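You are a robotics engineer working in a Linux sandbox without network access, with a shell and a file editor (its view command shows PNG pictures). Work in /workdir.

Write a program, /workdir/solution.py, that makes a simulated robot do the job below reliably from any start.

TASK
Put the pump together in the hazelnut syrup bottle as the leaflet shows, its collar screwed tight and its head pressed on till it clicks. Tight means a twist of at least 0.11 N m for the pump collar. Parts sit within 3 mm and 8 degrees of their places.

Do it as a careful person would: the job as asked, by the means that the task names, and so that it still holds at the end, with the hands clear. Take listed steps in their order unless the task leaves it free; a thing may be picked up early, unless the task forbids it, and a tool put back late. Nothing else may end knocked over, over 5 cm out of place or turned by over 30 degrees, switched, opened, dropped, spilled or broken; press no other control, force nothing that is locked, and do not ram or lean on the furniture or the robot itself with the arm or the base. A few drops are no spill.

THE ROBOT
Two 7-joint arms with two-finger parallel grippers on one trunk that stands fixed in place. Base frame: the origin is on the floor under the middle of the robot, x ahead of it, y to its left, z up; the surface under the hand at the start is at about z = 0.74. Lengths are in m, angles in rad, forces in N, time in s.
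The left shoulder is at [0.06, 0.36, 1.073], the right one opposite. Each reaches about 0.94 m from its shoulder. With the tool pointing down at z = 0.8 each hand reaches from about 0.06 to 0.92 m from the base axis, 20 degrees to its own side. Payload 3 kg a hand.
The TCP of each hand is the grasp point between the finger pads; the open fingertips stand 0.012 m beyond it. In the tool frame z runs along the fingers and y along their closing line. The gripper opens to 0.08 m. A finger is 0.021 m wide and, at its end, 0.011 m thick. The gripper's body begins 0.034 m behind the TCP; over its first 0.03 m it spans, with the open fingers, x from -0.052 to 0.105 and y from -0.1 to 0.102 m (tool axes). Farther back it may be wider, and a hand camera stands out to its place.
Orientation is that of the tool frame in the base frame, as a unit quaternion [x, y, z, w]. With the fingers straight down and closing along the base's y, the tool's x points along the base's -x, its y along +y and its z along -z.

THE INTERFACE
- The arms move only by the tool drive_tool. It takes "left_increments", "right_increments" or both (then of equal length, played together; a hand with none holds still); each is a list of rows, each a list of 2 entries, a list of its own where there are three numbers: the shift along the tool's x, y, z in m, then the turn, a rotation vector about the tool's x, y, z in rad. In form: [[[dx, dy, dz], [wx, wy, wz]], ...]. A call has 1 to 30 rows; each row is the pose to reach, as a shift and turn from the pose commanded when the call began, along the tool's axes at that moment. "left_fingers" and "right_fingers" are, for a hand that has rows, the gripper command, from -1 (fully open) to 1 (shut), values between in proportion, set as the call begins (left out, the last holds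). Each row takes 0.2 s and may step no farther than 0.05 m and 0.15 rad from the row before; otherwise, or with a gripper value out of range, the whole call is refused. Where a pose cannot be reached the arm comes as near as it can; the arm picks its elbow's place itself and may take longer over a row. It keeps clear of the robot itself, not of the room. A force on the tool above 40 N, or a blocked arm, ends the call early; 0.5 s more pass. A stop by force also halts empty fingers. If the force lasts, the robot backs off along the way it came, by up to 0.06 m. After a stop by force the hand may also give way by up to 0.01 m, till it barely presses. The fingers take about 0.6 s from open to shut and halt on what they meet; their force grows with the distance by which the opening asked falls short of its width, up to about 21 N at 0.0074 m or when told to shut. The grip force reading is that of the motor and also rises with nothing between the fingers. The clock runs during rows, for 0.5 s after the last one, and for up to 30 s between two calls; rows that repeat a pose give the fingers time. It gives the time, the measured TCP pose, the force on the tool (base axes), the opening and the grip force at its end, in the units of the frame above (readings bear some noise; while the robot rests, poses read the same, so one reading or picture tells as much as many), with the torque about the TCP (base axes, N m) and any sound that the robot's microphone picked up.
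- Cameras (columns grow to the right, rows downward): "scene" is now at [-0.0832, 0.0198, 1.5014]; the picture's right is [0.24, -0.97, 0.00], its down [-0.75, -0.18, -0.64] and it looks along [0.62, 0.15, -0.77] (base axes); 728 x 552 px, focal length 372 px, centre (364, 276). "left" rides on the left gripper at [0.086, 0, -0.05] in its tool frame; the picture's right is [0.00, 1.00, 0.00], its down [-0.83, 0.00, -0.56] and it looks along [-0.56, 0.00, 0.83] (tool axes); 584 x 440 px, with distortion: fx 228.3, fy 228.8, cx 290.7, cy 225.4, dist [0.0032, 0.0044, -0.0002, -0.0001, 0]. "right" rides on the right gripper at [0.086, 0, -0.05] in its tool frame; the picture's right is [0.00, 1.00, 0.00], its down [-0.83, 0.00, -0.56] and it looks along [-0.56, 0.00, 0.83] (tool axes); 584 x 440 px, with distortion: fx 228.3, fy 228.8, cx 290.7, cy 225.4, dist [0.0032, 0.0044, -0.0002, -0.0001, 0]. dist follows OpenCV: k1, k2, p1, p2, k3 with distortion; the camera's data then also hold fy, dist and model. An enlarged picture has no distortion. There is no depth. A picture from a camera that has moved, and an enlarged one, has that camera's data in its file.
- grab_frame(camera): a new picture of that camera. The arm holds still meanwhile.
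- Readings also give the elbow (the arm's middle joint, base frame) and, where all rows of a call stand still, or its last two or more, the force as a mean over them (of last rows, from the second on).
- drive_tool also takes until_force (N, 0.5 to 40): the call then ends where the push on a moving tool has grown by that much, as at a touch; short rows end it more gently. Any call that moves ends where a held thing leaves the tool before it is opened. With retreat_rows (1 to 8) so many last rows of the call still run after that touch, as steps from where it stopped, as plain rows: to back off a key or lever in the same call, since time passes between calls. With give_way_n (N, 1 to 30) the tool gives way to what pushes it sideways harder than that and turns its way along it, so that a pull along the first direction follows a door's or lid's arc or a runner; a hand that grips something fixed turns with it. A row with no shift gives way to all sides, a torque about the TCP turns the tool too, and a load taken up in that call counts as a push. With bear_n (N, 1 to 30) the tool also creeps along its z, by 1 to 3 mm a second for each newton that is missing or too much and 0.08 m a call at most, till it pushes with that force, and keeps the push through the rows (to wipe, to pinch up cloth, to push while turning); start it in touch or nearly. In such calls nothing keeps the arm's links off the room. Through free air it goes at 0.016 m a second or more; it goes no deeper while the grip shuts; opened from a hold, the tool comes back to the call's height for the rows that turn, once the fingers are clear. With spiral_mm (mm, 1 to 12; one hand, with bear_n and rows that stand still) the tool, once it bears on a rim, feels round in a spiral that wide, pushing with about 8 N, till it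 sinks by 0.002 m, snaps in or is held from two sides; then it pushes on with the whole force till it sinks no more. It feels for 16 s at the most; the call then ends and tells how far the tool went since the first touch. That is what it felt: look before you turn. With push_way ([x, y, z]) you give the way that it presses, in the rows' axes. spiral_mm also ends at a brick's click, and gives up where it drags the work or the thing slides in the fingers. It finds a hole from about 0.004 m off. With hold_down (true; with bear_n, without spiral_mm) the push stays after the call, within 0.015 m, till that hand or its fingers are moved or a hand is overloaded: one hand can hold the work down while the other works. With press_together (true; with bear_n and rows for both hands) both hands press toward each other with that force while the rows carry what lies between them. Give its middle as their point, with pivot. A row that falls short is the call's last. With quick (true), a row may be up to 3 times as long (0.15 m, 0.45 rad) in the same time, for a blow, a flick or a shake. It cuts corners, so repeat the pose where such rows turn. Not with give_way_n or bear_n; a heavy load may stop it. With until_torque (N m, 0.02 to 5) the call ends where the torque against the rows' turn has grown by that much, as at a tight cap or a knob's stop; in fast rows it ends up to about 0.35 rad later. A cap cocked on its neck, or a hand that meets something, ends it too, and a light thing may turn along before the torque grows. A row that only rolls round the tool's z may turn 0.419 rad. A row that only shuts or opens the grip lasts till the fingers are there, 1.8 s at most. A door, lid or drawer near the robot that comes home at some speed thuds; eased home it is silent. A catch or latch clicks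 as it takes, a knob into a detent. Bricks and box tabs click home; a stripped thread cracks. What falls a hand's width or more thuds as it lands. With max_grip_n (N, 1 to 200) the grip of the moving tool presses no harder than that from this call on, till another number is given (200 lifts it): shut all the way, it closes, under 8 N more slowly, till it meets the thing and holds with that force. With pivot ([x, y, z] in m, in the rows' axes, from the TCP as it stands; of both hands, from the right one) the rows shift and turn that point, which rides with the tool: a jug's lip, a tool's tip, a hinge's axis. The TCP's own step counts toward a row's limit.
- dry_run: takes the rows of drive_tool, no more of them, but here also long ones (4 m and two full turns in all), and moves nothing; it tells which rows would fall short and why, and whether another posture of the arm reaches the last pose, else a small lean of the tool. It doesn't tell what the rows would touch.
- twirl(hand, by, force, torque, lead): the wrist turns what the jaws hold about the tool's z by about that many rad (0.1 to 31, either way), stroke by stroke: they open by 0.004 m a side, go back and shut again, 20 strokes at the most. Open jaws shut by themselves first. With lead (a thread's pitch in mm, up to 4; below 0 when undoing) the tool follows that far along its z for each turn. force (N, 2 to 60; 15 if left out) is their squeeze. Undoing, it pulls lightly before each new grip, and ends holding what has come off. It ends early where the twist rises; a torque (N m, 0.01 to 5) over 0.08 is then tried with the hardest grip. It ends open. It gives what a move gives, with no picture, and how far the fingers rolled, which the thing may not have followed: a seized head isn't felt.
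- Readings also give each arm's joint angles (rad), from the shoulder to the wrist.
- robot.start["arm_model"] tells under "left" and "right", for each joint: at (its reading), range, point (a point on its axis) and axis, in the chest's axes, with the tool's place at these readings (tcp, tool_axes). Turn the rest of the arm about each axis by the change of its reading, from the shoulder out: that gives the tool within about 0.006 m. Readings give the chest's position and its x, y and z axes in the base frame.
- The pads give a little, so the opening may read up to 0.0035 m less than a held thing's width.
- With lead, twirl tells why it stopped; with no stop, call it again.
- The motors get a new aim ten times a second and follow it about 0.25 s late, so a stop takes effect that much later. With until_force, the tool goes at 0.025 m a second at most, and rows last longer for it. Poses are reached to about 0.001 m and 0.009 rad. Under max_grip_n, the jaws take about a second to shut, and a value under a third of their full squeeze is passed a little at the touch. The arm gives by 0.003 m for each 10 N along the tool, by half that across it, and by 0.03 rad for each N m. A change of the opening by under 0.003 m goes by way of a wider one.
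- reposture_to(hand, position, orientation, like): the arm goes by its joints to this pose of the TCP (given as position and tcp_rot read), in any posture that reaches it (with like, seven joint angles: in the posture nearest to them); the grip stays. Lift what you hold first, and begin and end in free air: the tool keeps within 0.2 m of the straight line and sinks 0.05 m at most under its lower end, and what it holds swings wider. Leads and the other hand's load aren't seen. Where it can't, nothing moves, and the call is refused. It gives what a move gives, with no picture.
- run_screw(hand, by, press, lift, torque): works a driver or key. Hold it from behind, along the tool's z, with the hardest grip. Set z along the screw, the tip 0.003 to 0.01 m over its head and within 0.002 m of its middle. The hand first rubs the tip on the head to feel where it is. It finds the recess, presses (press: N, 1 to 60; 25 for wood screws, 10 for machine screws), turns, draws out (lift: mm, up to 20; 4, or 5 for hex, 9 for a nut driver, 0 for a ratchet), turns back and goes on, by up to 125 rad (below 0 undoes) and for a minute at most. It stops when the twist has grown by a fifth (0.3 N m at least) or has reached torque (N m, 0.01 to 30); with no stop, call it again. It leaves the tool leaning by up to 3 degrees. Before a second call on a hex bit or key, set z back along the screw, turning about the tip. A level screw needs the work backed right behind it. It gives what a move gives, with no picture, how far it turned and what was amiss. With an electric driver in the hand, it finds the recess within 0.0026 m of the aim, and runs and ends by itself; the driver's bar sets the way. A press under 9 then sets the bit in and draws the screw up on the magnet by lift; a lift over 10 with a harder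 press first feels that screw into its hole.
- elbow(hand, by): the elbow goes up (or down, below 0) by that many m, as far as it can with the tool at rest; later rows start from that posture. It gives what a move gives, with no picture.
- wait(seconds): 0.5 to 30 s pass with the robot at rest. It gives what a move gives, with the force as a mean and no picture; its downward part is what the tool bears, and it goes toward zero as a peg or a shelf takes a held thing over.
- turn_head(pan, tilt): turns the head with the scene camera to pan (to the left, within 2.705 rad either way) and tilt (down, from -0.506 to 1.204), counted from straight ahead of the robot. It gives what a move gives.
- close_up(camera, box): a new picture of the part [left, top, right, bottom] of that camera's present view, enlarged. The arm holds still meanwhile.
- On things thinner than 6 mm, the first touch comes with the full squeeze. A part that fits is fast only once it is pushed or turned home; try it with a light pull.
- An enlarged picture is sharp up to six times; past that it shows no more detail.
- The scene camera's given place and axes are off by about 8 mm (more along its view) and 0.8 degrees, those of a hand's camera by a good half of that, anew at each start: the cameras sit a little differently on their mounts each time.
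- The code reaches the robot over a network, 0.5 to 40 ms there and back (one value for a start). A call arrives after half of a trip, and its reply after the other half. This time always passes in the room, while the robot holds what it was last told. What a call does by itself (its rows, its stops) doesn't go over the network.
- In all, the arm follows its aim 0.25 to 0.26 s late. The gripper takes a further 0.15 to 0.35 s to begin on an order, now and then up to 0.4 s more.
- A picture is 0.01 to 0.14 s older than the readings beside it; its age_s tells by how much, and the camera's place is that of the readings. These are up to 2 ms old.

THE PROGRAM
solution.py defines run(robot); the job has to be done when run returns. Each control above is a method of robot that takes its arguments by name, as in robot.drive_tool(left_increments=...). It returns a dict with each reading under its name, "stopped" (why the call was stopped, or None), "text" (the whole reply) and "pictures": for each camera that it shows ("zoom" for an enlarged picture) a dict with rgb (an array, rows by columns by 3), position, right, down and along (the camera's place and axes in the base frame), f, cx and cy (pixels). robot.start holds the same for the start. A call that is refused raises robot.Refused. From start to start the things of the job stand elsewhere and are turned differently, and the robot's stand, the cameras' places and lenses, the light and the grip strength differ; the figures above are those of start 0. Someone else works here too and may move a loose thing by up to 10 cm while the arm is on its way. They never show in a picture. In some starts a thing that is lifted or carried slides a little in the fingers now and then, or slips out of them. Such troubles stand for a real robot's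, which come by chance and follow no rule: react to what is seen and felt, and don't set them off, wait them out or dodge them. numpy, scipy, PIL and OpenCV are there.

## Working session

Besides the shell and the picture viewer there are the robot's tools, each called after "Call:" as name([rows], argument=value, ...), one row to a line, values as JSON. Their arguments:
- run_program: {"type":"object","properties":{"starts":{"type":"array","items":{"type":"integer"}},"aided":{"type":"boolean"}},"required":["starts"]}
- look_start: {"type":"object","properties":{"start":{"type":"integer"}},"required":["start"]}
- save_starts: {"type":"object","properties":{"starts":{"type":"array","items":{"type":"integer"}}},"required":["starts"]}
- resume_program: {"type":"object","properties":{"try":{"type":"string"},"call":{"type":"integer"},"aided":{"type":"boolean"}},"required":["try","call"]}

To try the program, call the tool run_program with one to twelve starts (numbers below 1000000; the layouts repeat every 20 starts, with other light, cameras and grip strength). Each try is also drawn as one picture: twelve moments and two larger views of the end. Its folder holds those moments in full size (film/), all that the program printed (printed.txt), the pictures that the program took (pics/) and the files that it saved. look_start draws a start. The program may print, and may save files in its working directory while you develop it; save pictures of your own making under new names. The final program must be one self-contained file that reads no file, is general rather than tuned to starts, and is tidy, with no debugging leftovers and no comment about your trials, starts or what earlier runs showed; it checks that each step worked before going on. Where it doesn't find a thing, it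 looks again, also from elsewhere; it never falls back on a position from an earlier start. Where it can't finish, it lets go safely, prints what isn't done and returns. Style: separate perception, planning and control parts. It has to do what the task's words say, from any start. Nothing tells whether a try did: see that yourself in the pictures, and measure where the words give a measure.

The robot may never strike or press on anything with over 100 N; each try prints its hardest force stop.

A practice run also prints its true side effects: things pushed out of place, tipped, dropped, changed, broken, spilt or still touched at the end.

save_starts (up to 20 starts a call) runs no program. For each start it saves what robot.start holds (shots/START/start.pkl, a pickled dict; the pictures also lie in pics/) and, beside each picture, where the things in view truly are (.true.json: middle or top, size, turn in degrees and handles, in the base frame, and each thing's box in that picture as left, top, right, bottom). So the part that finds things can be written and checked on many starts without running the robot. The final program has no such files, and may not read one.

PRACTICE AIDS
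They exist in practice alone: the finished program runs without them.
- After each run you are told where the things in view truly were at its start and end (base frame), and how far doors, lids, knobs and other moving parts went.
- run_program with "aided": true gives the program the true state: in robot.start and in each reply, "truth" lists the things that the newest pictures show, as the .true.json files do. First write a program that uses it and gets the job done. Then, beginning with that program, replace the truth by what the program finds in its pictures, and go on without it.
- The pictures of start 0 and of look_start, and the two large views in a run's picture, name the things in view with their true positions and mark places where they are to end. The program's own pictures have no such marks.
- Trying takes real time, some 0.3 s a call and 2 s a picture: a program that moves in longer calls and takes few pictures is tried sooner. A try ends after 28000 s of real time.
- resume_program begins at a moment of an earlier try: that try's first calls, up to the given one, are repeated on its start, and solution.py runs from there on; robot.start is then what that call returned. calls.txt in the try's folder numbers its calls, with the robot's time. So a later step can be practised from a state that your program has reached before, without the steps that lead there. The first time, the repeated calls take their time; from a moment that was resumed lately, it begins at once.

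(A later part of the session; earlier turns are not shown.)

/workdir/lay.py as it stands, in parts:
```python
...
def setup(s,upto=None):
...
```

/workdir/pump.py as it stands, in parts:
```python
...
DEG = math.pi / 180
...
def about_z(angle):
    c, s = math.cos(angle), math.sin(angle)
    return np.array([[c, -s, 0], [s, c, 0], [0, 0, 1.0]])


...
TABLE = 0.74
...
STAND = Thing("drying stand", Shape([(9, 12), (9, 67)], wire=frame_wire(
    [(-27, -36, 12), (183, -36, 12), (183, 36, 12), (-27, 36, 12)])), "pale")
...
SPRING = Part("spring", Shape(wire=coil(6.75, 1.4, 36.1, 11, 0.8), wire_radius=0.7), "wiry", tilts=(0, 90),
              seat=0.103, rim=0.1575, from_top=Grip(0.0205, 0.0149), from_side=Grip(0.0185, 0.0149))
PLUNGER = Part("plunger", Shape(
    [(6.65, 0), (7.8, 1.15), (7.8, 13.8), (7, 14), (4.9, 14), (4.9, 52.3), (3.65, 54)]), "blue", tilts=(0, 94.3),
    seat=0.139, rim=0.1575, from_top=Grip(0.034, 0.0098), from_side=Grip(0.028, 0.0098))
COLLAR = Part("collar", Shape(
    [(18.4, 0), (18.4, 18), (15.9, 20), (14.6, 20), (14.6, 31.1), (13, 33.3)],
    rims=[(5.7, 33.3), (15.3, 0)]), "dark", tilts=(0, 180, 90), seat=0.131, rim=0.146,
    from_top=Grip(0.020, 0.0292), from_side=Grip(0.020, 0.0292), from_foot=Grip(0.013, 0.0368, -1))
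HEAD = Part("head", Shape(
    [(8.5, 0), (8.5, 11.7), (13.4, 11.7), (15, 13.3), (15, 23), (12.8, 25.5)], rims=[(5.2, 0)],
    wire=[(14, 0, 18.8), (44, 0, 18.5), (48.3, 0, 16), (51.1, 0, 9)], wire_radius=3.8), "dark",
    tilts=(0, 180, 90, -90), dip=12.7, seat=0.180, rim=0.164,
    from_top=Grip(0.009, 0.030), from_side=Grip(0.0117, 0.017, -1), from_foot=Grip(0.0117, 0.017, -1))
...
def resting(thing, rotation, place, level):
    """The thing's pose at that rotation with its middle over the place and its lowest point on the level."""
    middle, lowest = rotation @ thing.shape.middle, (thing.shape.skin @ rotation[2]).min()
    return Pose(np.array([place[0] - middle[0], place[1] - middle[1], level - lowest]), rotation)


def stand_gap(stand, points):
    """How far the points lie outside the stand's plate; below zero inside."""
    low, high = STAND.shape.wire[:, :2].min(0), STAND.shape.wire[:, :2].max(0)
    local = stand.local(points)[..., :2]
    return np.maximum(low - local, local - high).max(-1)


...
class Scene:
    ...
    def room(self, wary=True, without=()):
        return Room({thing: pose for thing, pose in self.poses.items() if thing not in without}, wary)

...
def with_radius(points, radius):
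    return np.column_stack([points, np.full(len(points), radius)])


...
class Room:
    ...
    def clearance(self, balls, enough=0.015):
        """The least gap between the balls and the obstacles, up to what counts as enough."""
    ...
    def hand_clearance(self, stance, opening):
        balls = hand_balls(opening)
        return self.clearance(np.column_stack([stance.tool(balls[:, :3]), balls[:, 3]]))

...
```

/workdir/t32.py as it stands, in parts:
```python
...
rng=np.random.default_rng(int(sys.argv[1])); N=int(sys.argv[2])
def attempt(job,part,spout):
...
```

View /workdir/pics/m240.png

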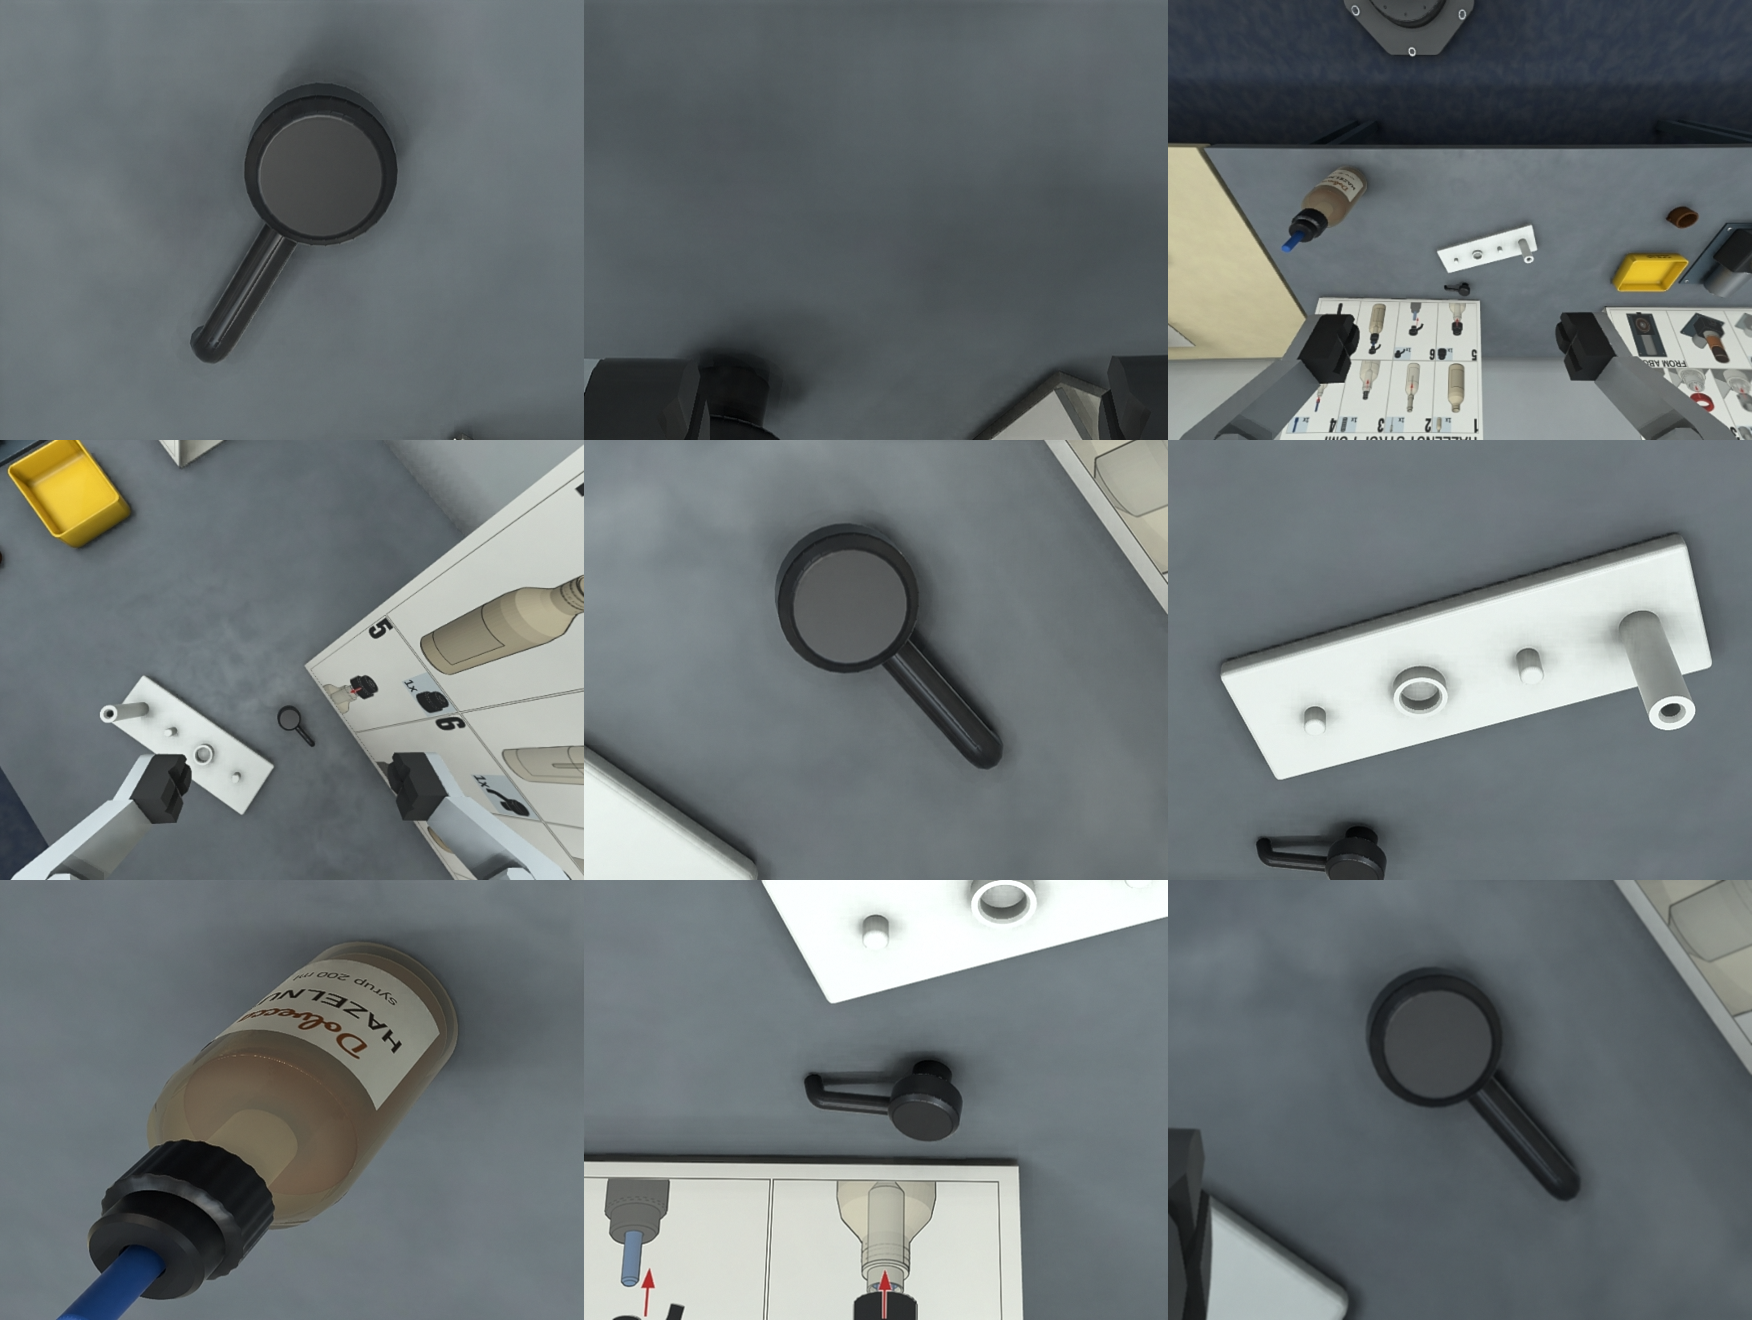

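```bash
cd /workdir; cat src/10_models.py src/27_scene.py
```

```text
# ======================================================================================
# Models of the things
# ======================================================================================

class Shape:
    """A solid of revolution about z with inner rims, and a bent round wire. Measures are given in mm."""

    def __init__(self, profile=(), rims=(), wire=(), wire_radius=0.0):
        self.profile = np.reshape(profile, (-1, 2)) * MM
        self.rims = np.reshape(rims, (-1, 2)) * MM
        self.wire_radius = wire_radius * MM
        self.wire = np.reshape(wire, (-1, 3)) * MM
        if len(self.wire):
            run = np.r_[0, np.cumsum(np.linalg.norm(np.diff(self.wire, axis=0), axis=1))]
            marks = np.arange(0, run[-1], max(0.9 * MM, self.wire_radius / 3))
            self.wire = np.column_stack([np.interp(marks, run, column) for column in self.wire.T])

    @cached_property
    def skin(self):
        """Points spread over the surface."""
        points = [RING * radius + z * UP for a, b in zip(self.profile, self.profile[1:])
                  for radius, z in np.linspace(a, b, 2 + int(length(b - a) / (10 * MM)))]
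        points += [self.wire[::6] + self.wire_radius * side for side in np.vstack([np.eye(3), -np.eye(3)])]
        return np.vstack(points)

    @cached_property
    def core(self):
        """Points well inside the body, to sample its colour at."""
        if not len(self.profile):
            return self.wire[::5]
        heights = np.linspace(self.profile[0, 1], self.profile[-1, 1], 12)[1:-1]
        sides = np.array([[0.6, 0, 0], [-0.6, 0, 0], [0, 0.6, 0], [0, -0.6, 0]])
        return np.vstack([sides * self.radius_at(z) + z * UP for z in heights] + [self.wire[::2]])

    @cached_property
    def middle(self):
        """The middle of the bulk."""
        if not len(self.profile) or not self.wire_radius and len(self.wire):
            return (self.wire.min(0) + self.wire.max(0)) / 2
        heights = np.linspace(self.profile[0, 1], self.profile[-1, 1], 100)
        return UP * np.average(heights, weights=self.radius_at(heights) ** 2)

    @cached_property
    def height(self):
        return float(self.skin[:, 2].max())

    def radius_at(self, z):
        heights = self.profile[:, 1] + np.arange(len(self.profile)) * 1e-9
        return np.interp(z, heights, self.profile[:, 0], left=0, right=0)

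    def hides(self, points, eye):
        """Which of the points this shape hides from the eye, both given in the shape's frame."""
        rays = unit(eye - points)
        hidden = np.zeros(len(points), bool)
        if len(self.profile):
            size = 0.7 * self.height + self.profile[:, 0].max()
            nearest = np.maximum(((self.height / 2 * UP - points) * rays).sum(1) - size, 0)
            steps = nearest[:, None] + np.r_[np.geomspace(0.8 * MM, 8 * MM, 7), np.linspace(10 * MM, 2 * size, 30)]
            probes = points[:, None] + rays[:, None] * steps[..., None]
            radius = np.minimum(self.radius_at(probes[..., 2] - 0.1 * MM), self.radius_at(probes[..., 2] + 0.1 * MM))
            hidden |= (np.hypot(probes[..., 0], probes[..., 1]) < radius - 0.15 * MM).any(1)
        if self.wire_radius:
            ahead = rays @ self.wire.T - (rays * points).sum(1)[:, None]
            squared = (self.wire ** 2).sum(1) - 2 * points @ self.wire.T + (points ** 2).sum(1)[:, None]
            hidden |= ((ahead > self.wire_radius) & (squared - ahead ** 2 < (0.93 * self.wire_radius) ** 2)).any(1)
        return hidden

    def contour(self, eye, step):
        """The edges seen from the eye, as points about a step apart and their tangents."""
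        pieces = list(self._solid_edges(eye, step)) if len(self.profile) else []
        if len(self.wire):
            stride = max(1, round(step / length(self.wire[1] - self.wire[0])))
            line, along = self.wire[::stride], unit(np.gradient(self.wire, axis=0))[::stride]
            across = unit(np.cross(along, eye - line)) * self.wire_radius
            pieces += [(line + across, along), (line - across, along)]
        points, tangents = (np.vstack(column) for column in zip(*pieces))
        seen = ~self.hides(points, eye)
        return points[seen], tangents[seen]

    def _solid_edges(self, eye, step):
        outline = np.vstack([[0, self.profile[0, 1]], self.profile, [0, self.profile[-1, 1]]])
        sides = np.diff(outline, axis=0)
        normals = unit(sides[:, ::-1] * [1, -1])
        distance, bearing = max(math.hypot(eye[0], eye[1]), 1e-6), heading(eye)

        def circle(radius, z):
            angles = np.linspace(0, math.tau, max(12, int(math.tau * radius / step)), endpoint=False)
            c, s = np.cos(angles + bearing), np.sin(angles + bearing)
            return angles, np.column_stack([radius * c, radius * s, z + 0 * c]), np.column_stack([-s, c, 0 * c])

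        for (radius, z), before, after in zip(self.profile, normals, normals[1:]):
            if before[0] * after[1] - before[1] * after[0] > 0:
                angles, points, tangents = circle(radius, z)
                faces = [n[0] * (distance * np.cos(angles) - radius) + n[1] * (eye[2] - z) > 0 for n in (before, after)]
                yield points[faces[0] != faces[1]], tangents[faces[0] != faces[1]]
        for radius, z in self.rims:
            yield circle(radius, z)[1:]
        for start, side, normal in zip(outline, sides, normals):
            count = min(int(length(side) / step), 30)
            if count == 0 or abs(normal[0]) < 0.05:
                continue
            cosine = (start[0] - normal[1] / normal[0] * (eye[2] - start[1])) / distance
            line = start + side * ((np.arange(count) + 0.5) / count)[:, None]
            for angle in (bearing + math.acos(cosine), bearing - math.acos(cosine)) if abs(cosine) < 1 else ():
                plane = np.array([[math.cos(angle), math.sin(angle), 0], UP])
                yield line @ plane, np.tile(unit(side) @ plane, (count, 1))


def coil(radius, wire, height, turns, closed):
    """The middle line of a spring whose first and last turns lie closed."""
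    laps = np.linspace(0, turns, round(turns * 36) + 1)
    low, high, rise = wire / 2, height - wire / 2, wire * closed
    z = np.interp(laps, [0, closed, turns - closed, turns], [low, low + rise, high - rise, high])
    return np.column_stack([radius * np.cos(math.tau * laps), radius * np.sin(math.tau * laps), z])


def frame_wire(corners):
    return np.array([*corners, corners[0]], float)


class Grip(NamedTuple):
    """The fingers stay above (way 1) or below (way -1) this height on a part, and find it this wide there."""
    limit: float
    width: float
    way: int = 1


@dataclass(frozen=True, eq=False)
class Thing:
    """Something to find. It rests at one of the tilts, and on its side its x axis sinks by the dip; both in degrees."""
    name: str
    shape: Shape
    tone: str
    tilts: tuple = (0,)
    dip: float = 0.0

    def rest(self, tilt):
        """The rotation of the thing at rest at that tilt."""
        return turn([tilt * DEG, 0, 0]) @ about_z(-self.dip * DEG * math.sin(tilt * DEG))


@dataclass(frozen=True, eq=False, kw_only=True)
class Part(Thing):
    """A part of the pump. Its foot ends at the seat; the fingers stay over the rim; both count from the table."""
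    seat: float
    rim: float
    from_top: Grip
    from_side: Grip = None
    from_foot: Grip = None


TABLE = 0.74
STAND_HEIGHT = 0.012
STAND_PEGS = ((0.050, 0.006, 0.026), (0.102, 0.0125, 0.020), (0.154, 0.006, 0.022))  # Place, radius and height.
NECK_HEIGHT, NECK_WIDTH = 0.141, 0.029
PLACE_TOLERANCE, ANGLE_TOLERANCE = 0.003, 8 * DEG
THREAD_PITCH = 0.003
THREAD_DEPTH = 0.009
SWAY_RADIUS = 0.035  # The pump rocks about the collar's bore, this far below the head's middle.
LABEL_RADIUS, LABEL_HEIGHTS, LABEL_HALF_ANGLE = 0.0297, (0.027, 0.077), 71.5 * DEG

LEAFLET = Thing("leaflet", Shape(wire=frame_wire(
    [(0, -210, 0), (0, 210, 0), (153, 210, 265), (153, -210, 265)])), "pale")
STAND = Thing("drying stand", Shape([(9, 12), (9, 67)], wire=frame_wire(
    [(-27, -36, 12), (183, -36, 12), (183, 36, 12), (-27, 36, 12)])), "pale")
BOTTLE = Thing("bottle", Shape(
    [(26.85, 0), (29.5, 3.1), (29.5, 101), (27.3, 111.3), (17, 124), (14.3, 128.5), (13.95, 128.5), (13.95, 145.5)],
    rims=[(12.2, 145.5)]), "amber")

BARREL = Part("barrel", Shape(
    [(2.95, 0), (2.95, 80.2), (3.55, 80.2), (10.5, 89.35), (10.5, 135.85), (13.4, 135.85), (13.4, 137.7),
     (10.5, 137.7), (10.5, 147)], rims=[(9.25, 147)]), "ivory", tilts=(0, 86.5),
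    seat=0.0105, rim=0.146, from_top=Grip(0.1377, 0.021), from_side=Grip(0.108, 0.021))
SPRING = Part("spring", Shape(wire=coil(6.75, 1.4, 36.1, 11, 0.8), wire_radius=0.7), "wiry", tilts=(0, 90),
              seat=0.103, rim=0.1575, from_top=Grip(0.0205, 0.0149), from_side=Grip(0.0185, 0.0149))
PLUNGER = Part("plunger", Shape(
    [(6.65, 0), (7.8, 1.15), (7.8, 13.8), (7, 14), (4.9, 14), (4.9, 52.3), (3.65, 54)]), "blue", tilts=(0, 94.3),
    seat=0.139, rim=0.1575, from_top=Grip(0.034, 0.0098), from_side=Grip(0.028, 0.0098))
COLLAR = Part("collar", Shape(
    [(18.4, 0), (18.4, 18), (15.9, 20), (14.6, 20), (14.6, 31.1), (13, 33.3)],
    rims=[(5.7, 33.3), (15.3, 0)]), "dark", tilts=(0, 180, 90), seat=0.131, rim=0.146,
    from_top=Grip(0.020, 0.0292), from_side=Grip(0.020, 0.0292), from_foot=Grip(0.013, 0.0368, -1))
HEAD = Part("head", Shape(
    [(8.5, 0), (8.5, 11.7), (13.4, 11.7), (15, 13.3), (15, 23), (12.8, 25.5)], rims=[(5.2, 0)],
    wire=[(14, 0, 18.8), (44, 0, 18.5), (48.3, 0, 16), (51.1, 0, 9)], wire_radius=3.8), "dark",
    tilts=(0, 180, 90, -90), dip=12.7, seat=0.180, rim=0.164,
    from_top=Grip(0.009, 0.030), from_side=Grip(0.0117, 0.017, -1), from_foot=Grip(0.0117, 0.017, -1))


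# ======================================================================================
# Perception: what is known of the things, kept up to date through the hands' cameras
# ======================================================================================

SURE = {BOTTLE: 0.45, BARREL: 0.4, SPRING: 0.38, PLUNGER: 0.7, COLLAR: 0.5, HEAD: 0.5}
SEARCH_ORDER = (LEAFLET, STAND, BOTTLE, BARREL, HEAD, COLLAR, PLUNGER, SPRING)


class Scene:
    """The poses of the things that stand about, and of the parts that are in the bottle."""

    def __init__(self):
        self.poses = {}
        self.fitted = []

    def room(self, wary=True, without=()):
        return Room({thing: pose for thing, pose in self.poses.items() if thing not in without}, wary)

    def distance(self, part, place):
        """How near the part comes to the upright line through the place."""
        return np.linalg.norm((self.poses[part](part.shape.skin) - place)[:, :2], axis=1).min()

    def by_stand_edge(self, part):
        """Whether the part rests so near the plate's edge that one view cannot tell on which side of it."""
        return abs(stand_gap(self.poses[STAND], self.poses[part](part.shape.middle))) < 0.02

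    def hidden_share(self, part, eye):
        """How much of the resting part the other things hide from the eye."""
        core = self.poses[part](part.shape.core)
        return np.any([shape.hides(pose.local(core), pose.local(eye)) for shape, pose in self.screens(part)], 0).mean()

    def screens(self, thing, hand=None):
        """What may hide the thing: the other things, and the part in that hand."""
        known = {other: pose for other, pose in self.poses.items() if other is not SPRING or other not in self.fitted}
        return screens_of(known, thing) + ([(hand.part.shape, hand.tool @ hand.hold)] if hand and hand.part else [])

    def put_bottle(self, pose):
        """Notes the bottle's pose; what is in it goes along."""
        shift = (pose.p - self.poses.get(BOTTLE, pose).p) * [1, 1, 0]
        self.poses[BOTTLE] = Pose(np.r_[pose.p[:2], TABLE])
        for part in self.fitted:
            self.poses[part] = Pose(self.poses[part].p + shift, self.poses[part].R)

    def seat_of(self, part):
        return self.poses[BOTTLE].p + part.seat * UP

    @property
    def tip(self):
        """The thing whose top the next part goes onto or into."""
        return PLUNGER if PLUNGER in self.fitted else BARREL if BARREL in self.fitted else BOTTLE

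    @property
    def mouth(self):
        return self.poses[self.tip].on_axis(self.tip.shape.height)

    def survey(self, hands, things):
        """Checks or finds the things from where the hands are; gives those that were not found."""
        wholes, missing = [hand.whole_view() for hand in hands], []
        for thing in (thing for thing in SEARCH_ORDER if thing in things):
            if thing in self.poses and self._still_there(hands, thing):
                continue
            known = {other: pose for other, pose in self.poses.items()
                     if other is not thing and (thing is not BOTTLE or other not in self.fitted)}
            pose = self._spot(hands, wholes, thing, known)
            if pose is None:
                missing.append(thing)
                if isinstance(thing, Part):
                    self.poses.pop(thing, None)
            elif thing is BOTTLE:
                self.put_bottle(pose)
            else:
                self.poses[thing] = pose
        return missing

    def _still_there(self, hands, thing):
        if thing is LEAFLET:
            return True
        pose = self.poses[thing]
        for hand in hands:
            view = hand.close_view(pose(thing.shape.skin), 0.02)
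            match = track(view, thing, pose, self.screens(thing, hand), 4 * MM)
            if match.visible > 0.5 and match.support > (0.45 if thing is SPRING else 0.55):
                return length(match.pose.p - pose.p) < 0.005
        return False

    def _spot(self, hands, wholes, thing, known):
        if thing in (LEAFLET, STAND):
            score, pose = max(seeds(thing, wholes, known, 1), default=(0, None), key=lambda seed: seed[0])
            if score < 0.55:
                return None
            if thing is LEAFLET:
                return Pose(pose((0.01, 0, 0)), pose.R)
            matches = [track(hand.close_view(pose(thing.shape.skin), 0.02), thing, pose, [], 8 * MM) for hand in hands]
            return max(matches, key=lambda match: match.support * match.visible).pose
        best = (0.0, None)
        for first, view, point in self._leads(hands, wholes, thing, known):
            size = thing.shape.height / 2 + 0.05
            others = [hand.close_view([point], size, whole) for hand, whole in zip(hands, wholes) if hand is not first]
            best = max(best, identify([view] + others, thing, point, known), key=lambda verdict: verdict[0])
            if best[0] > SURE[thing]:
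                break
        return best[1] if best[0] > 0.65 * SURE[thing] else None

    @staticmethod
    def _leads(hands, wholes, thing, known):
        """Yields places worth a close look, each with the hand that saw it and that hand's enlarged picture."""
        size = thing.shape.height / 2 + 0.05
        if thing is BOTTLE or thing is BARREL and STAND in known:
            feet = ([pose.p for _, pose in seeds(thing, wholes, known, 2)] if thing is BOTTLE
                    else [known[STAND].p + STAND_HEIGHT * UP])
            for foot, (hand, whole) in itertools.product(feet, zip(hands, wholes)):
                view = hand.close_view([foot + thing.shape.height / 2 * UP], size, whole)
                yield hand, view, foot + thing.shape.middle
        if thing is BOTTLE:
            return
        leads = [(score, pose.p + 0.014 * UP, hand, whole) for hand, whole in zip(hands, wholes)
                 for score, pose in seeds(thing, [whole], known, 8 if thing is SPRING else 3) if score > 0.25]
        examined = []
        for _, point, hand, whole in sorted(leads, key=lambda lead: -lead[0]):
            if any(other is hand and view.contains(view.project(point + lattice([-0.02, 0.02], [-0.02, 0.02], 0))).all()
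                   for other, view in examined):
                continue
            view = hand.close_view([point], size, whole)
            examined.append((hand, view))
            for score, pose in seeds(thing, [view], known, 2 if thing is SPRING else 1):
                if score > (0.5 if thing is SPRING else 0.3):
                    yield hand, view, pose.p + 0.014 * UP

    def check_bottle_roughly(self, hand):
        """Makes sure that the bottle shows nowhere but where it is known to be."""
        known = {thing: self.poses[thing] for thing in (LEAFLET, BOTTLE)}
        for score, pose in seeds(BOTTLE, [hand.whole_view()], known, 2):
            if score > 0.6 and 0.03 < length(pose.p - self.poses[BOTTLE].p) < 0.12:
                raise Setback("the bottle has been moved")

    def check_stand(self, hand):
        pose = self.poses[STAND]
        match = track(hand.close_view(pose(STAND.shape.skin), 0.01), STAND, pose, self.screens(STAND, hand), 4 * MM)
        if match.visible > 0.4 and match.support > 0.6:
            self.poses[STAND] = match.pose

    def check_rest(self, part, views):
        """Finds out anew, from views of different sides, how and on what a loose part rests."""
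        known = {other: pose for other, pose in self.poses.items() if other is not part}
        merit, pose = identify(views, part, self.poses[part](part.shape.middle), known)
        if merit < 0.65 * SURE[part]:
            raise Setback(f"the {part.name} is not where it was")
        self.poses[part] = pose

    def check_part(self, hand, part, reach):
        """Measures a loose part anew from close by."""
        pose = self.poses[part]
        view = hand.close_view(pose(part.shape.skin), reach + 0.008)
        slack = leeway(2, 0.2, 2 if part is BARREL and not is_lying(pose) else 0.5, 10)
        match = track(view, part, pose, self.screens(part), reach, slack)
        if match.visible < 0.25:
            return pose
        if match.support < 0.3:
            raise Setback(f"the {part.name} is not where it was")
        self.poses[part] = match.pose
        return match.pose

    def check_bottle(self, hand, reach=6 * MM):
        pose = self.poses[BOTTLE]
        view = hand.close_view(pose(BOTTLE.shape.skin), reach + 0.005)
        match = track(view, BOTTLE, pose, self.screens(BOTTLE, hand), reach, leeway(2, 0.1, 0.1, 5))
        if match.visible > 0.25:
            if match.support < 0.3:
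                raise Setback("the bottle is not where it was")
            self.put_bottle(match.pose)
        return view

    def check_label(self, hand):
        """Measures the heading of the label's middle; None where no edge of it shows."""
        view = self.check_bottle(hand, 3 * MM)
        return label_heading(view, self.poses[BOTTLE])

    def check_mouth(self, hand):
        """Measures the bottle and then the top of what is in it."""
        self.check_bottle(hand)
        if self.tip is BOTTLE:
            return
        view = hand.close_view([self.mouth, self.mouth - (0.05 if COLLAR in self.fitted else 0.02) * UP], 0.018)
        for part in [COLLAR] * (COLLAR in self.fitted) + [self.tip]:
            slack = leeway(1.5, 0.2, 2 if part is PLUNGER else 0.5, 5)
            match = track(view, part, self.poses[part], self.screens(part, hand), 3 * MM, slack)
            if match.visible > 0.5 and match.support < 0.3:
                raise Setback(f"the {part.name} does not show in the bottle")
            if match.visible > 0.2 and match.support > 0.35:
                self.poses[part] = match.pose

    def check_hold(self, hand):
        """Measures how the hand holds its part; tells whether the picture leaves room for it to be in the fingers."""
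        view = hand.close_view(hand.tool(hand.load), 0.014)
        view.tool, view.camera = Pose(np.zeros(3)), hand.mount
        screens = [(shape, hand.tool.inverse() @ pose) for shape, pose in self.screens(hand.part)]
        if outline(view, hand.part.shape, hand.hold, MM, screens)[2] < 0.15:
            return True
        match = find_hold(view, hand.part, hand.hold, screens)
        if match.support > 0.25:
            hand.hold = match.pose
        return match.support > 0.25

    def check_spring(self, hand):
        """Tells whether coils show in the barrel, which the camera has to look down into."""
        view = hand.close_view([self.mouth], 0.02)
        match = track(view, BARREL, self.poses[BARREL], self.screens(BARREL), 2 * MM)
        disc = lattice(span(6 * MM, 0.3 * MM), span(6 * MM, 0.3 * MM), BARREL.shape.height)
        pixels = view.project(match.pose(disc[np.hypot(disc[:, 0], disc[:, 1]) < 6 * MM]))
        share = sample(fine_detail(view, 0.5 * MM * view.scale(self.mouth)), pixels).mean()
        print("   coils", share)
        return match.support > 0.3 and share > 0.35

    def check_seat(self, hand, part, rises, spouts=(0,)):
        """Measures a part in the bottle, at one of the rises over its seat; gives its pose, or None."""
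        self.check_bottle(hand)
        seat = np.r_[self.poses[COLLAR if part is HEAD else BOTTLE].p[:2], TABLE + part.seat]
        poses = [Pose(seat, about_z(spout)) for spout in spouts]
        points = np.vstack([pose(part.shape.skin) + rise * UP for pose in poses for rise in (rises[0], rises[-1])])
        view, screens = hand.close_view(points[points[:, 2] > TABLE + 0.13], 0.012), self.screens(part)
        changes = lattice(span(4 * MM, MM), span(4 * MM, MM), rises, 0, 0, 0)
        if part is HEAD:
            changes[:, 3:] = np.cross(UP, changes[:, :3]) / SWAY_RADIUS
        matches = [track(view, part, start, screens, 1.6 * MM, leeway(0.7, 2, 3, 10), span(2 * MM, MM))
                   for _, start in scan(view, part.shape, poses, changes, 0.8 * MM, 3, screens=screens)]
        match = max(matches, key=lambda match: match.support, default=Match(poses[0], 0.0, 0.0))
        return match.pose if match.support > 0.42 and (part is not BARREL or shows_bore(view, match.pose)) else None
```

```bash
cd /workdir; cat src/40_control.py; cat t32.py lay.py
```

```text
# ======================================================================================
# Control: the hands and their cameras
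# ======================================================================================

FAST, GENTLE, CREEP = 0.035, 0.012, 0.003
PAD_SLACK = 0.004
CALIBRATION_BOXES = {0.04: ([100, 265, 332, 440], [252, 265, 484, 440]),
                     FULL_OPENING: ([60, 265, 292, 440], [292, 265, 524, 440])}


class Hand:
    """One arm with its gripper and camera. It keeps its stance, and the part that it holds with that part's hold."""

    def __init__(self, robot, side, readings):
        self.robot, self.side, self.readings = robot, side, readings
        self.sign = 1 if side == "left" else -1
        chest = Pose(np.array(readings["chest position"]), np.array(readings["chest axes"]).T)
        self.arm = Arm(readings["arm_model"][side], chest)
        self.stance = Stance(np.zeros(3)).matching(self.tool)
        self.lookout = Stance(np.array([0.35, 0.17 * self.sign, 1.09]))
        self.rest = Stance(np.array([0.36, 0.55 * self.sign, 1.15]))
        self.ready_joints = self.joints
        self.part = self.hold = None
        self.lens = robot.start["pictures"][side]
        self.mount = self.stated_mount = self.tool.inverse() @ stated_pose(self.lens)

    def read(self, name):
        return np.array(self.readings[f"{self.side}_{name}"], float)

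    @property
    def tool(self):
        return Pose(self.read("position"), Rotation.from_quat(self.read("tcp_rot")).as_matrix())

    @property
    def joints(self):
        return self.read("joint angles")

    @property
    def width(self):
        return float(self.read("width"))

    @property
    def foot(self):
        return self.tool(self.hold.p)

    @property
    def load(self):
        return self.hold(self.part.shape.skin) if self.part else np.zeros((0, 3))

    def spare_turn(self, way):
        """How far the wrist of the hand pointing down can still turn counterclockwise (1) or clockwise (-1)."""
        way *= self.sign
        return way * (self.arm.limits[6, int(way > 0)] - self.joints[6]) - 0.3

    def drive(self, rows, opening=None, near=None, **options):
        """Plays rows of shift and turn; tells whether the call ran to its end."""
        options[f"{self.side}_increments"] = [[list(map(float, half)) for half in row] for row in rows]
        if opening is not None:
            options[f"{self.side}_fingers"] = 1 - 2 * min(opening, FULL_OPENING) / FULL_OPENING
        self.readings.update(self.robot.drive_tool(**options))
        tool = self.tool
        nearest = min(near or [self.stance], key=lambda s: length(s.p - tool.p) + length(s.tool.R - tool.R))
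        self.stance = nearest.matching(tool)
        return not self.readings["stopped"]

    def stay(self, rows=1, **options):
        return self.drive(np.zeros((rows, 2, 3)), **options)

    def move(self, *corners, step=FAST, **options):
        """Goes straight from corner to corner; tells whether it was not stopped on the way."""
        way = []
        for corner in corners:
            leg = (way[-1] if way else self.stance).towards(corner, step, 0.12)
            way += way[-1:] * (len(leg) > 1) + leg
        askew = turn_of(self.stance.tool.R.T @ self.tool.R)
        count = int(length(askew) / 0.03) * (length(askew) > 0.03)
        if count:
            self.drive([((0, 0, 0), -askew * (k + 1) / count) for k in range(min(count, 30))])
        for first in range(0, len(way), 22):
            tool, batch = self.tool, way[first:first + 22]
            rows = [(tool.local(stance.p), turn_of(tool.R.T @ stance.tool.R)) for stance in batch]
            if not self.drive(rows, near=batch, **options):
                return False
        return True

    def go(self, *corners, step=FAST, **options):
        """A move through free air, which has to arrive."""
        if not self.move(*corners, step=step, **options):
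            raise Setback(f"the {self.side} hand was stopped: {self.readings['stopped']}")
        if length(self.tool.p - corners[-1].p) > 0.008:
            raise Setback(f"the {self.side} hand fell short")

    def settle(self, goal):
        """Goes to the goal and corrects what is left of the arm's error."""
        for _ in range(4):
            self.go(goal, step=GENTLE)
            if length(self.tool.p - goal.p) < 0.4 * MM:
                break

    def way_to(self, goal, room, opening, start=None, joints=None, load=None, margin=PLANNING_MARGIN):
        """The corners of a free way to the goal and the joints there, or None."""
        start, joints = start or self.stance, self.joints if joints is None else joints
        for extra in (0, 0.08):
            corners = room.route(start, goal, self.load if load is None else load, extra)
            end = self.arm.follow(joints, [start] + corners, room, opening, margin)
            if end is not None:
                return corners, end
        return None

    def can_reach(self, goal, room, opening, load=None):
        """Whether there is a free way to the goal from the ready posture."""
        return self.way_to(goal, room, opening, self.lookout, self.ready_joints, load) is not None

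    def travel(self, goal, room, then=None):
        """Goes over the loose things to the goal, in a posture that also lets it go on to the grasp, if one is given.

        Where there is no direct way, it goes by way of the ready posture.
        """
        for last in (False, True):
            corners, joints = self.way_to(goal, room, self.width, margin=DRIVING_MARGIN) or (None, None)
            if corners and then:
                joints = self.arm.follow(joints, [goal, then.stance], room, then.opening, DRIVING_MARGIN)
            if joints is not None:
                return self.go(*corners)
            if not last:
                self.straighten(room)
        raise Setback(f"the {self.side} hand has no way to its goal")

    def straighten(self, room):
        """Rises and takes the ready posture; where the robot finds no way for that, it is led to the lookout first."""
        above, *onward = room.route(self.stance, self.lookout, self.load, 0.13)
        self.move(above)
        try:
            self.take_ready_posture()
        except self.robot.Refused:
            self.move(*onward)
            self.take_ready_posture()

    def take_ready_posture(self):
        orientation = Rotation.from_matrix(self.lookout.tool.R).as_quat()
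        self.readings.update(self.robot.reposture_to(hand=self.side, position=self.lookout.p.tolist(),
                                                     orientation=orientation.tolist(), like=self.ready_joints.tolist()))
        self.stance = self.lookout.matching(self.tool)

    def set_opening(self, opening):
        """Opens or shuts the fingers and waits till they rest."""
        self.stay(opening=opening)
        for _ in range(3):
            before = self.width
            self.stay()
            if abs(self.width - before) < 0.3 * MM:
                break

    def grip(self, width, slack=PAD_SLACK):
        """Shuts the fingers; tells whether something that wide, or narrower by up to the slack, is between them."""
        self.set_opening(0)
        return -slack < self.width - width < 0.003

    def still_holds(self):
        self.stay(3)
        return self.width > 0.003

    def let_go(self, spare=0.014):
        self.part = self.hold = None
        self.set_opening(self.width + spare)

    def bear(self, push, rows=8):
        """Changes to pushing with that force along the tool, giving way to whatever pushes back sideways."""
        self.stay(rows, bear_n=push, give_way_n=1)

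    def roll(self, angle, step, **options):
        """Turns about the tool's own axis, clockwise from above; gives how far it came, and whether all the way."""
        count = int(np.clip(abs(angle) / step + 1e-6, 1, 30))
        step, start = math.copysign(step, angle), self.stance
        way = [start._replace(yaw=start.yaw - step * k) for k in range(count + 1)]
        arrived = self.drive([((0, 0, 0), (0, 0, step * k)) for k in range(1, count + 1)], near=way, **options)
        return start.yaw - self.stance.yaw, arrived

    def view(self, picture, whole=None):
        tool = stated_pose(picture) @ self.stated_mount.inverse()
        return View(picture, tool, self.mount, self.width + (MM if self.part else 0), whole)

    def whole_view(self):
        return self.view(self.robot.grab_frame(camera=self.side)["pictures"][self.side])

    def close_view(self, points, margin, whole=None):
        """An enlarged picture of the points, with so much room round them."""
        lens = View(self.lens, self.tool, self.mount, self.width)
        pixels = np.clip(lens.project(points), 0, lens.size)
        needed = np.ptp(pixels, axis=0) + 2 * margin * lens.scale(np.mean(points, 0))
        half = lens.size / 2 * np.clip((needed / lens.size).max(), 1 / 6, 0.95)
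        centre = np.clip((pixels.min(0) + pixels.max(0)) / 2, half, lens.size - half)
        box = np.rint(np.r_[centre - half, centre + half]).astype(int).tolist()
        return self.view(self.robot.close_up(camera=self.side, box=box)["pictures"]["zoom"], whole)

    def calibrate(self):
        """Finds the camera's true mount from the own fingers; tells whether that worked."""
        shots = []
        for opening, boxes in CALIBRATION_BOXES.items():
            self.set_opening(opening)
            shots += [(self.robot.close_up(camera=self.side, box=box)["pictures"]["zoom"], opening) for box in boxes]
        whole = self.robot.grab_frame(camera=self.side)["pictures"][self.side]
        mount, _ = refine_mount([(whole, FULL_OPENING)], rough_mount(whole, self.mount, FULL_OPENING), (5, 4))
        mount, share = refine_mount(shots, mount, (6, 4, 4))
        if share > 0.55:
            self.mount = mount
        return share > 0.55

from lay import *
rng=np.random.default_rng(int(sys.argv[1])); N=int(sys.argv[2])
def attempt(job,part,spout):
    sc=job.scene; log=[]
    for go in range(4):
        plan=job.planner.grasp(part,job.worker,spout if part is HEAD else None)
        if plan:
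            h,g,room=plan
            return ' '.join(log+['makeshift w%.0f'%(g.width*1000) if g.makeshift else 'ok +%.1f'%job.planner._detour(h,part,g.hold,spout)])
        for thing in job.planner.obstacles(part):
            if thing is BOTTLE:
                if p:=job.planner.bottle_move(part,job.shifted):
                    sc.put_bottle(Pose(sc.poses[BOTTLE].p+p[2])); job.shifted+=p[2]; log.append('SHIFT l%.0f'%(p[1].lean/DEG)); break
            elif job.planner.grasp(thing,job.worker,spout):
                sc.poses[thing]=resting(thing,sc.poses[thing].R,free_spots(sc.room(without=[thing]))[0],TABLE); log.append('MOVE '+thing.name); break
        else: break
    pose=sc.poses[part]
    near=sorted((sc.distance(part,q(t.shape.middle)),t.name) for t,q in sc.poses.items() if t is not part and t not in sc.fitted)[:2]
    return ' '.join(log)+' NONE '+str([(round(float(x),3),n) for x,n in near])+' standgap %.3f leaf %.3f'%(stand_gap(sc.poses[STAND],pose(part.shape.middle)),-sc.poses[LEAFLET].local(pose(part.shape.middle))[0])
if __name__=='__main__':
  for it in range(N):
    s=int(rng.integers(20,40)); part=PARTS[it%5]; job,spout=setup(s,part); sc=job.scene
    tilt=part.tilts[int(rng.integers(len(part.tilts)))] if part is not BARREL else 86.5
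    a,b=sc.poses[part].p,sc.poses[BOTTLE].p
    for _ in range(500):
        p=a+(b-a)*rng.uniform(0,1)+np.r_[rng.normal(0,0.035,2),0]
        pose=resting(part,about_z(rng.uniform(-3.14,3.14))@part.rest(tilt),p,TABLE+STAND_HEIGHT*(stand_gap(sc.poses[STAND],p)<0))
        if is_lying(pose): pose=propped(part,pose,sc.poses[STAND])
        pts=pose(part.shape.skin); pts[:,2]+=0.002
        if sc.room(False,[part]).clearance(with_radius(pts,0))>0.0005: break
    else: continue
    sc.poses[part]=pose; t0=time.time()
    d=length((pose(part.shape.middle)-b)[:2])
    print(it,s,part.name,round(pose.tilt/DEG),'d %.3f'%d,attempt(job,part,spout),'%.0fs'%(time.time()-t0),flush=True)
from pump import *
import pickle,sys,time
np.set_printoptions(precision=3,suppress=True,linewidth=200)
LAY=pickle.load(open('/workdir/data/layouts.pkl','rb')); TH={t.name:t for t in SEARCH_ORDER}
class R: Refused=RuntimeError
def setup(s,upto=None):
    poses,spout,ready,start=LAY[s]; r=R(); r.start=start; job=Job(r); sc=job.scene
    sc.poses={TH[k]:Pose(*p) for k,p in poses.items()}
    for h,j in zip(job.hands,ready): h.ready_joints=j
    for part in PARTS:
        if part is upto or upto is None: break
        sc.poses[part]=Pose(sc.seat_of(part)); sc.fitted.append(part)
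    if upto is HEAD: job.spout=spout
    return job,spout
```

```bash
cd /workdir; cp -r src src_bak3; nproc; cat > t48.py <<'P'
# moved (still standing) parts
from t32 import *
for it in range(N):
    s=int(rng.integers(20,40)); part=(HEAD,HEAD,COLLAR,PLUNGER,SPRING)[it%5]; job,spout=setup(s,part); sc=job.scene
    old=sc.poses[part]
    for _ in range(500):
        a=rng.uniform(-3.14,3.14); p=old(part.shape.middle)+rng.uniform(0.04,0.1)*about_z(a)[:,0]
        if stand_gap(sc.poses[STAND],p)<0.02: continue
        pose=resting(part,about_z(rng.uniform(-0.5,0.5))@old.R,p,TABLE)
        pts=pose(part.shape.skin); pts[:,2]+=0.002
        if sc.room(False,[part]).clearance(with_radius(pts,0))>0.005: break
    else: continue
    sc.poses[part]=pose; t0=time.time()
    res=attempt(job,part,spout)
    gap=sc.room(False,[part]).hand_clearance(job.planner.tried[-1][1],0.046 if part in (HEAD,COLLAR) else 0.025)*1000 if job.planner.tried else -99
    print(it,s,part.name,round(pose.tilt/DEG),pose.p[:2],res,'gap %.1f'%gap,'%.0fs'%(time.time()-t0),flush=True)
P
for k in 1 2 3 4; do (OMP_NUM_THREADS=1 OPENBLAS_NUM_THREADS=1 timeout 500 python3 t48.py $k 100 > o48_$k.txt 2>&1 &) ; done; sleep 200; wc -l o48_*.txt; grep -hv ' ok +[01]' o48_*.txt | cut -c1-220
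```

```text
2
  100 o48_1.txt
  100 o48_2.txt
  100 o48_3.txt
  100 o48_4.txt
  400 total
38 21 plunger 94 [0.368 0.233] makeshift w24 gap 2.3 10s
81 25 head 0 [0.712 0.188]  NONE [(0.108, 'drying stand'), (0.214, 'bottle')] standgap 0.082 leaf 0.024 gap -99.0 1s
40 39 head 0 [0.676 0.264]  NONE [(0.187, 'drying stand'), (0.278, 'leaflet')] standgap 0.166 leaf -0.070 gap -99.0 1s
10 39 head 0 [0.683 0.23 ]  NONE [(0.181, 'drying stand'), (0.244, 'leaflet')] standgap 0.174 leaf -0.068 gap -99.0 1s
```

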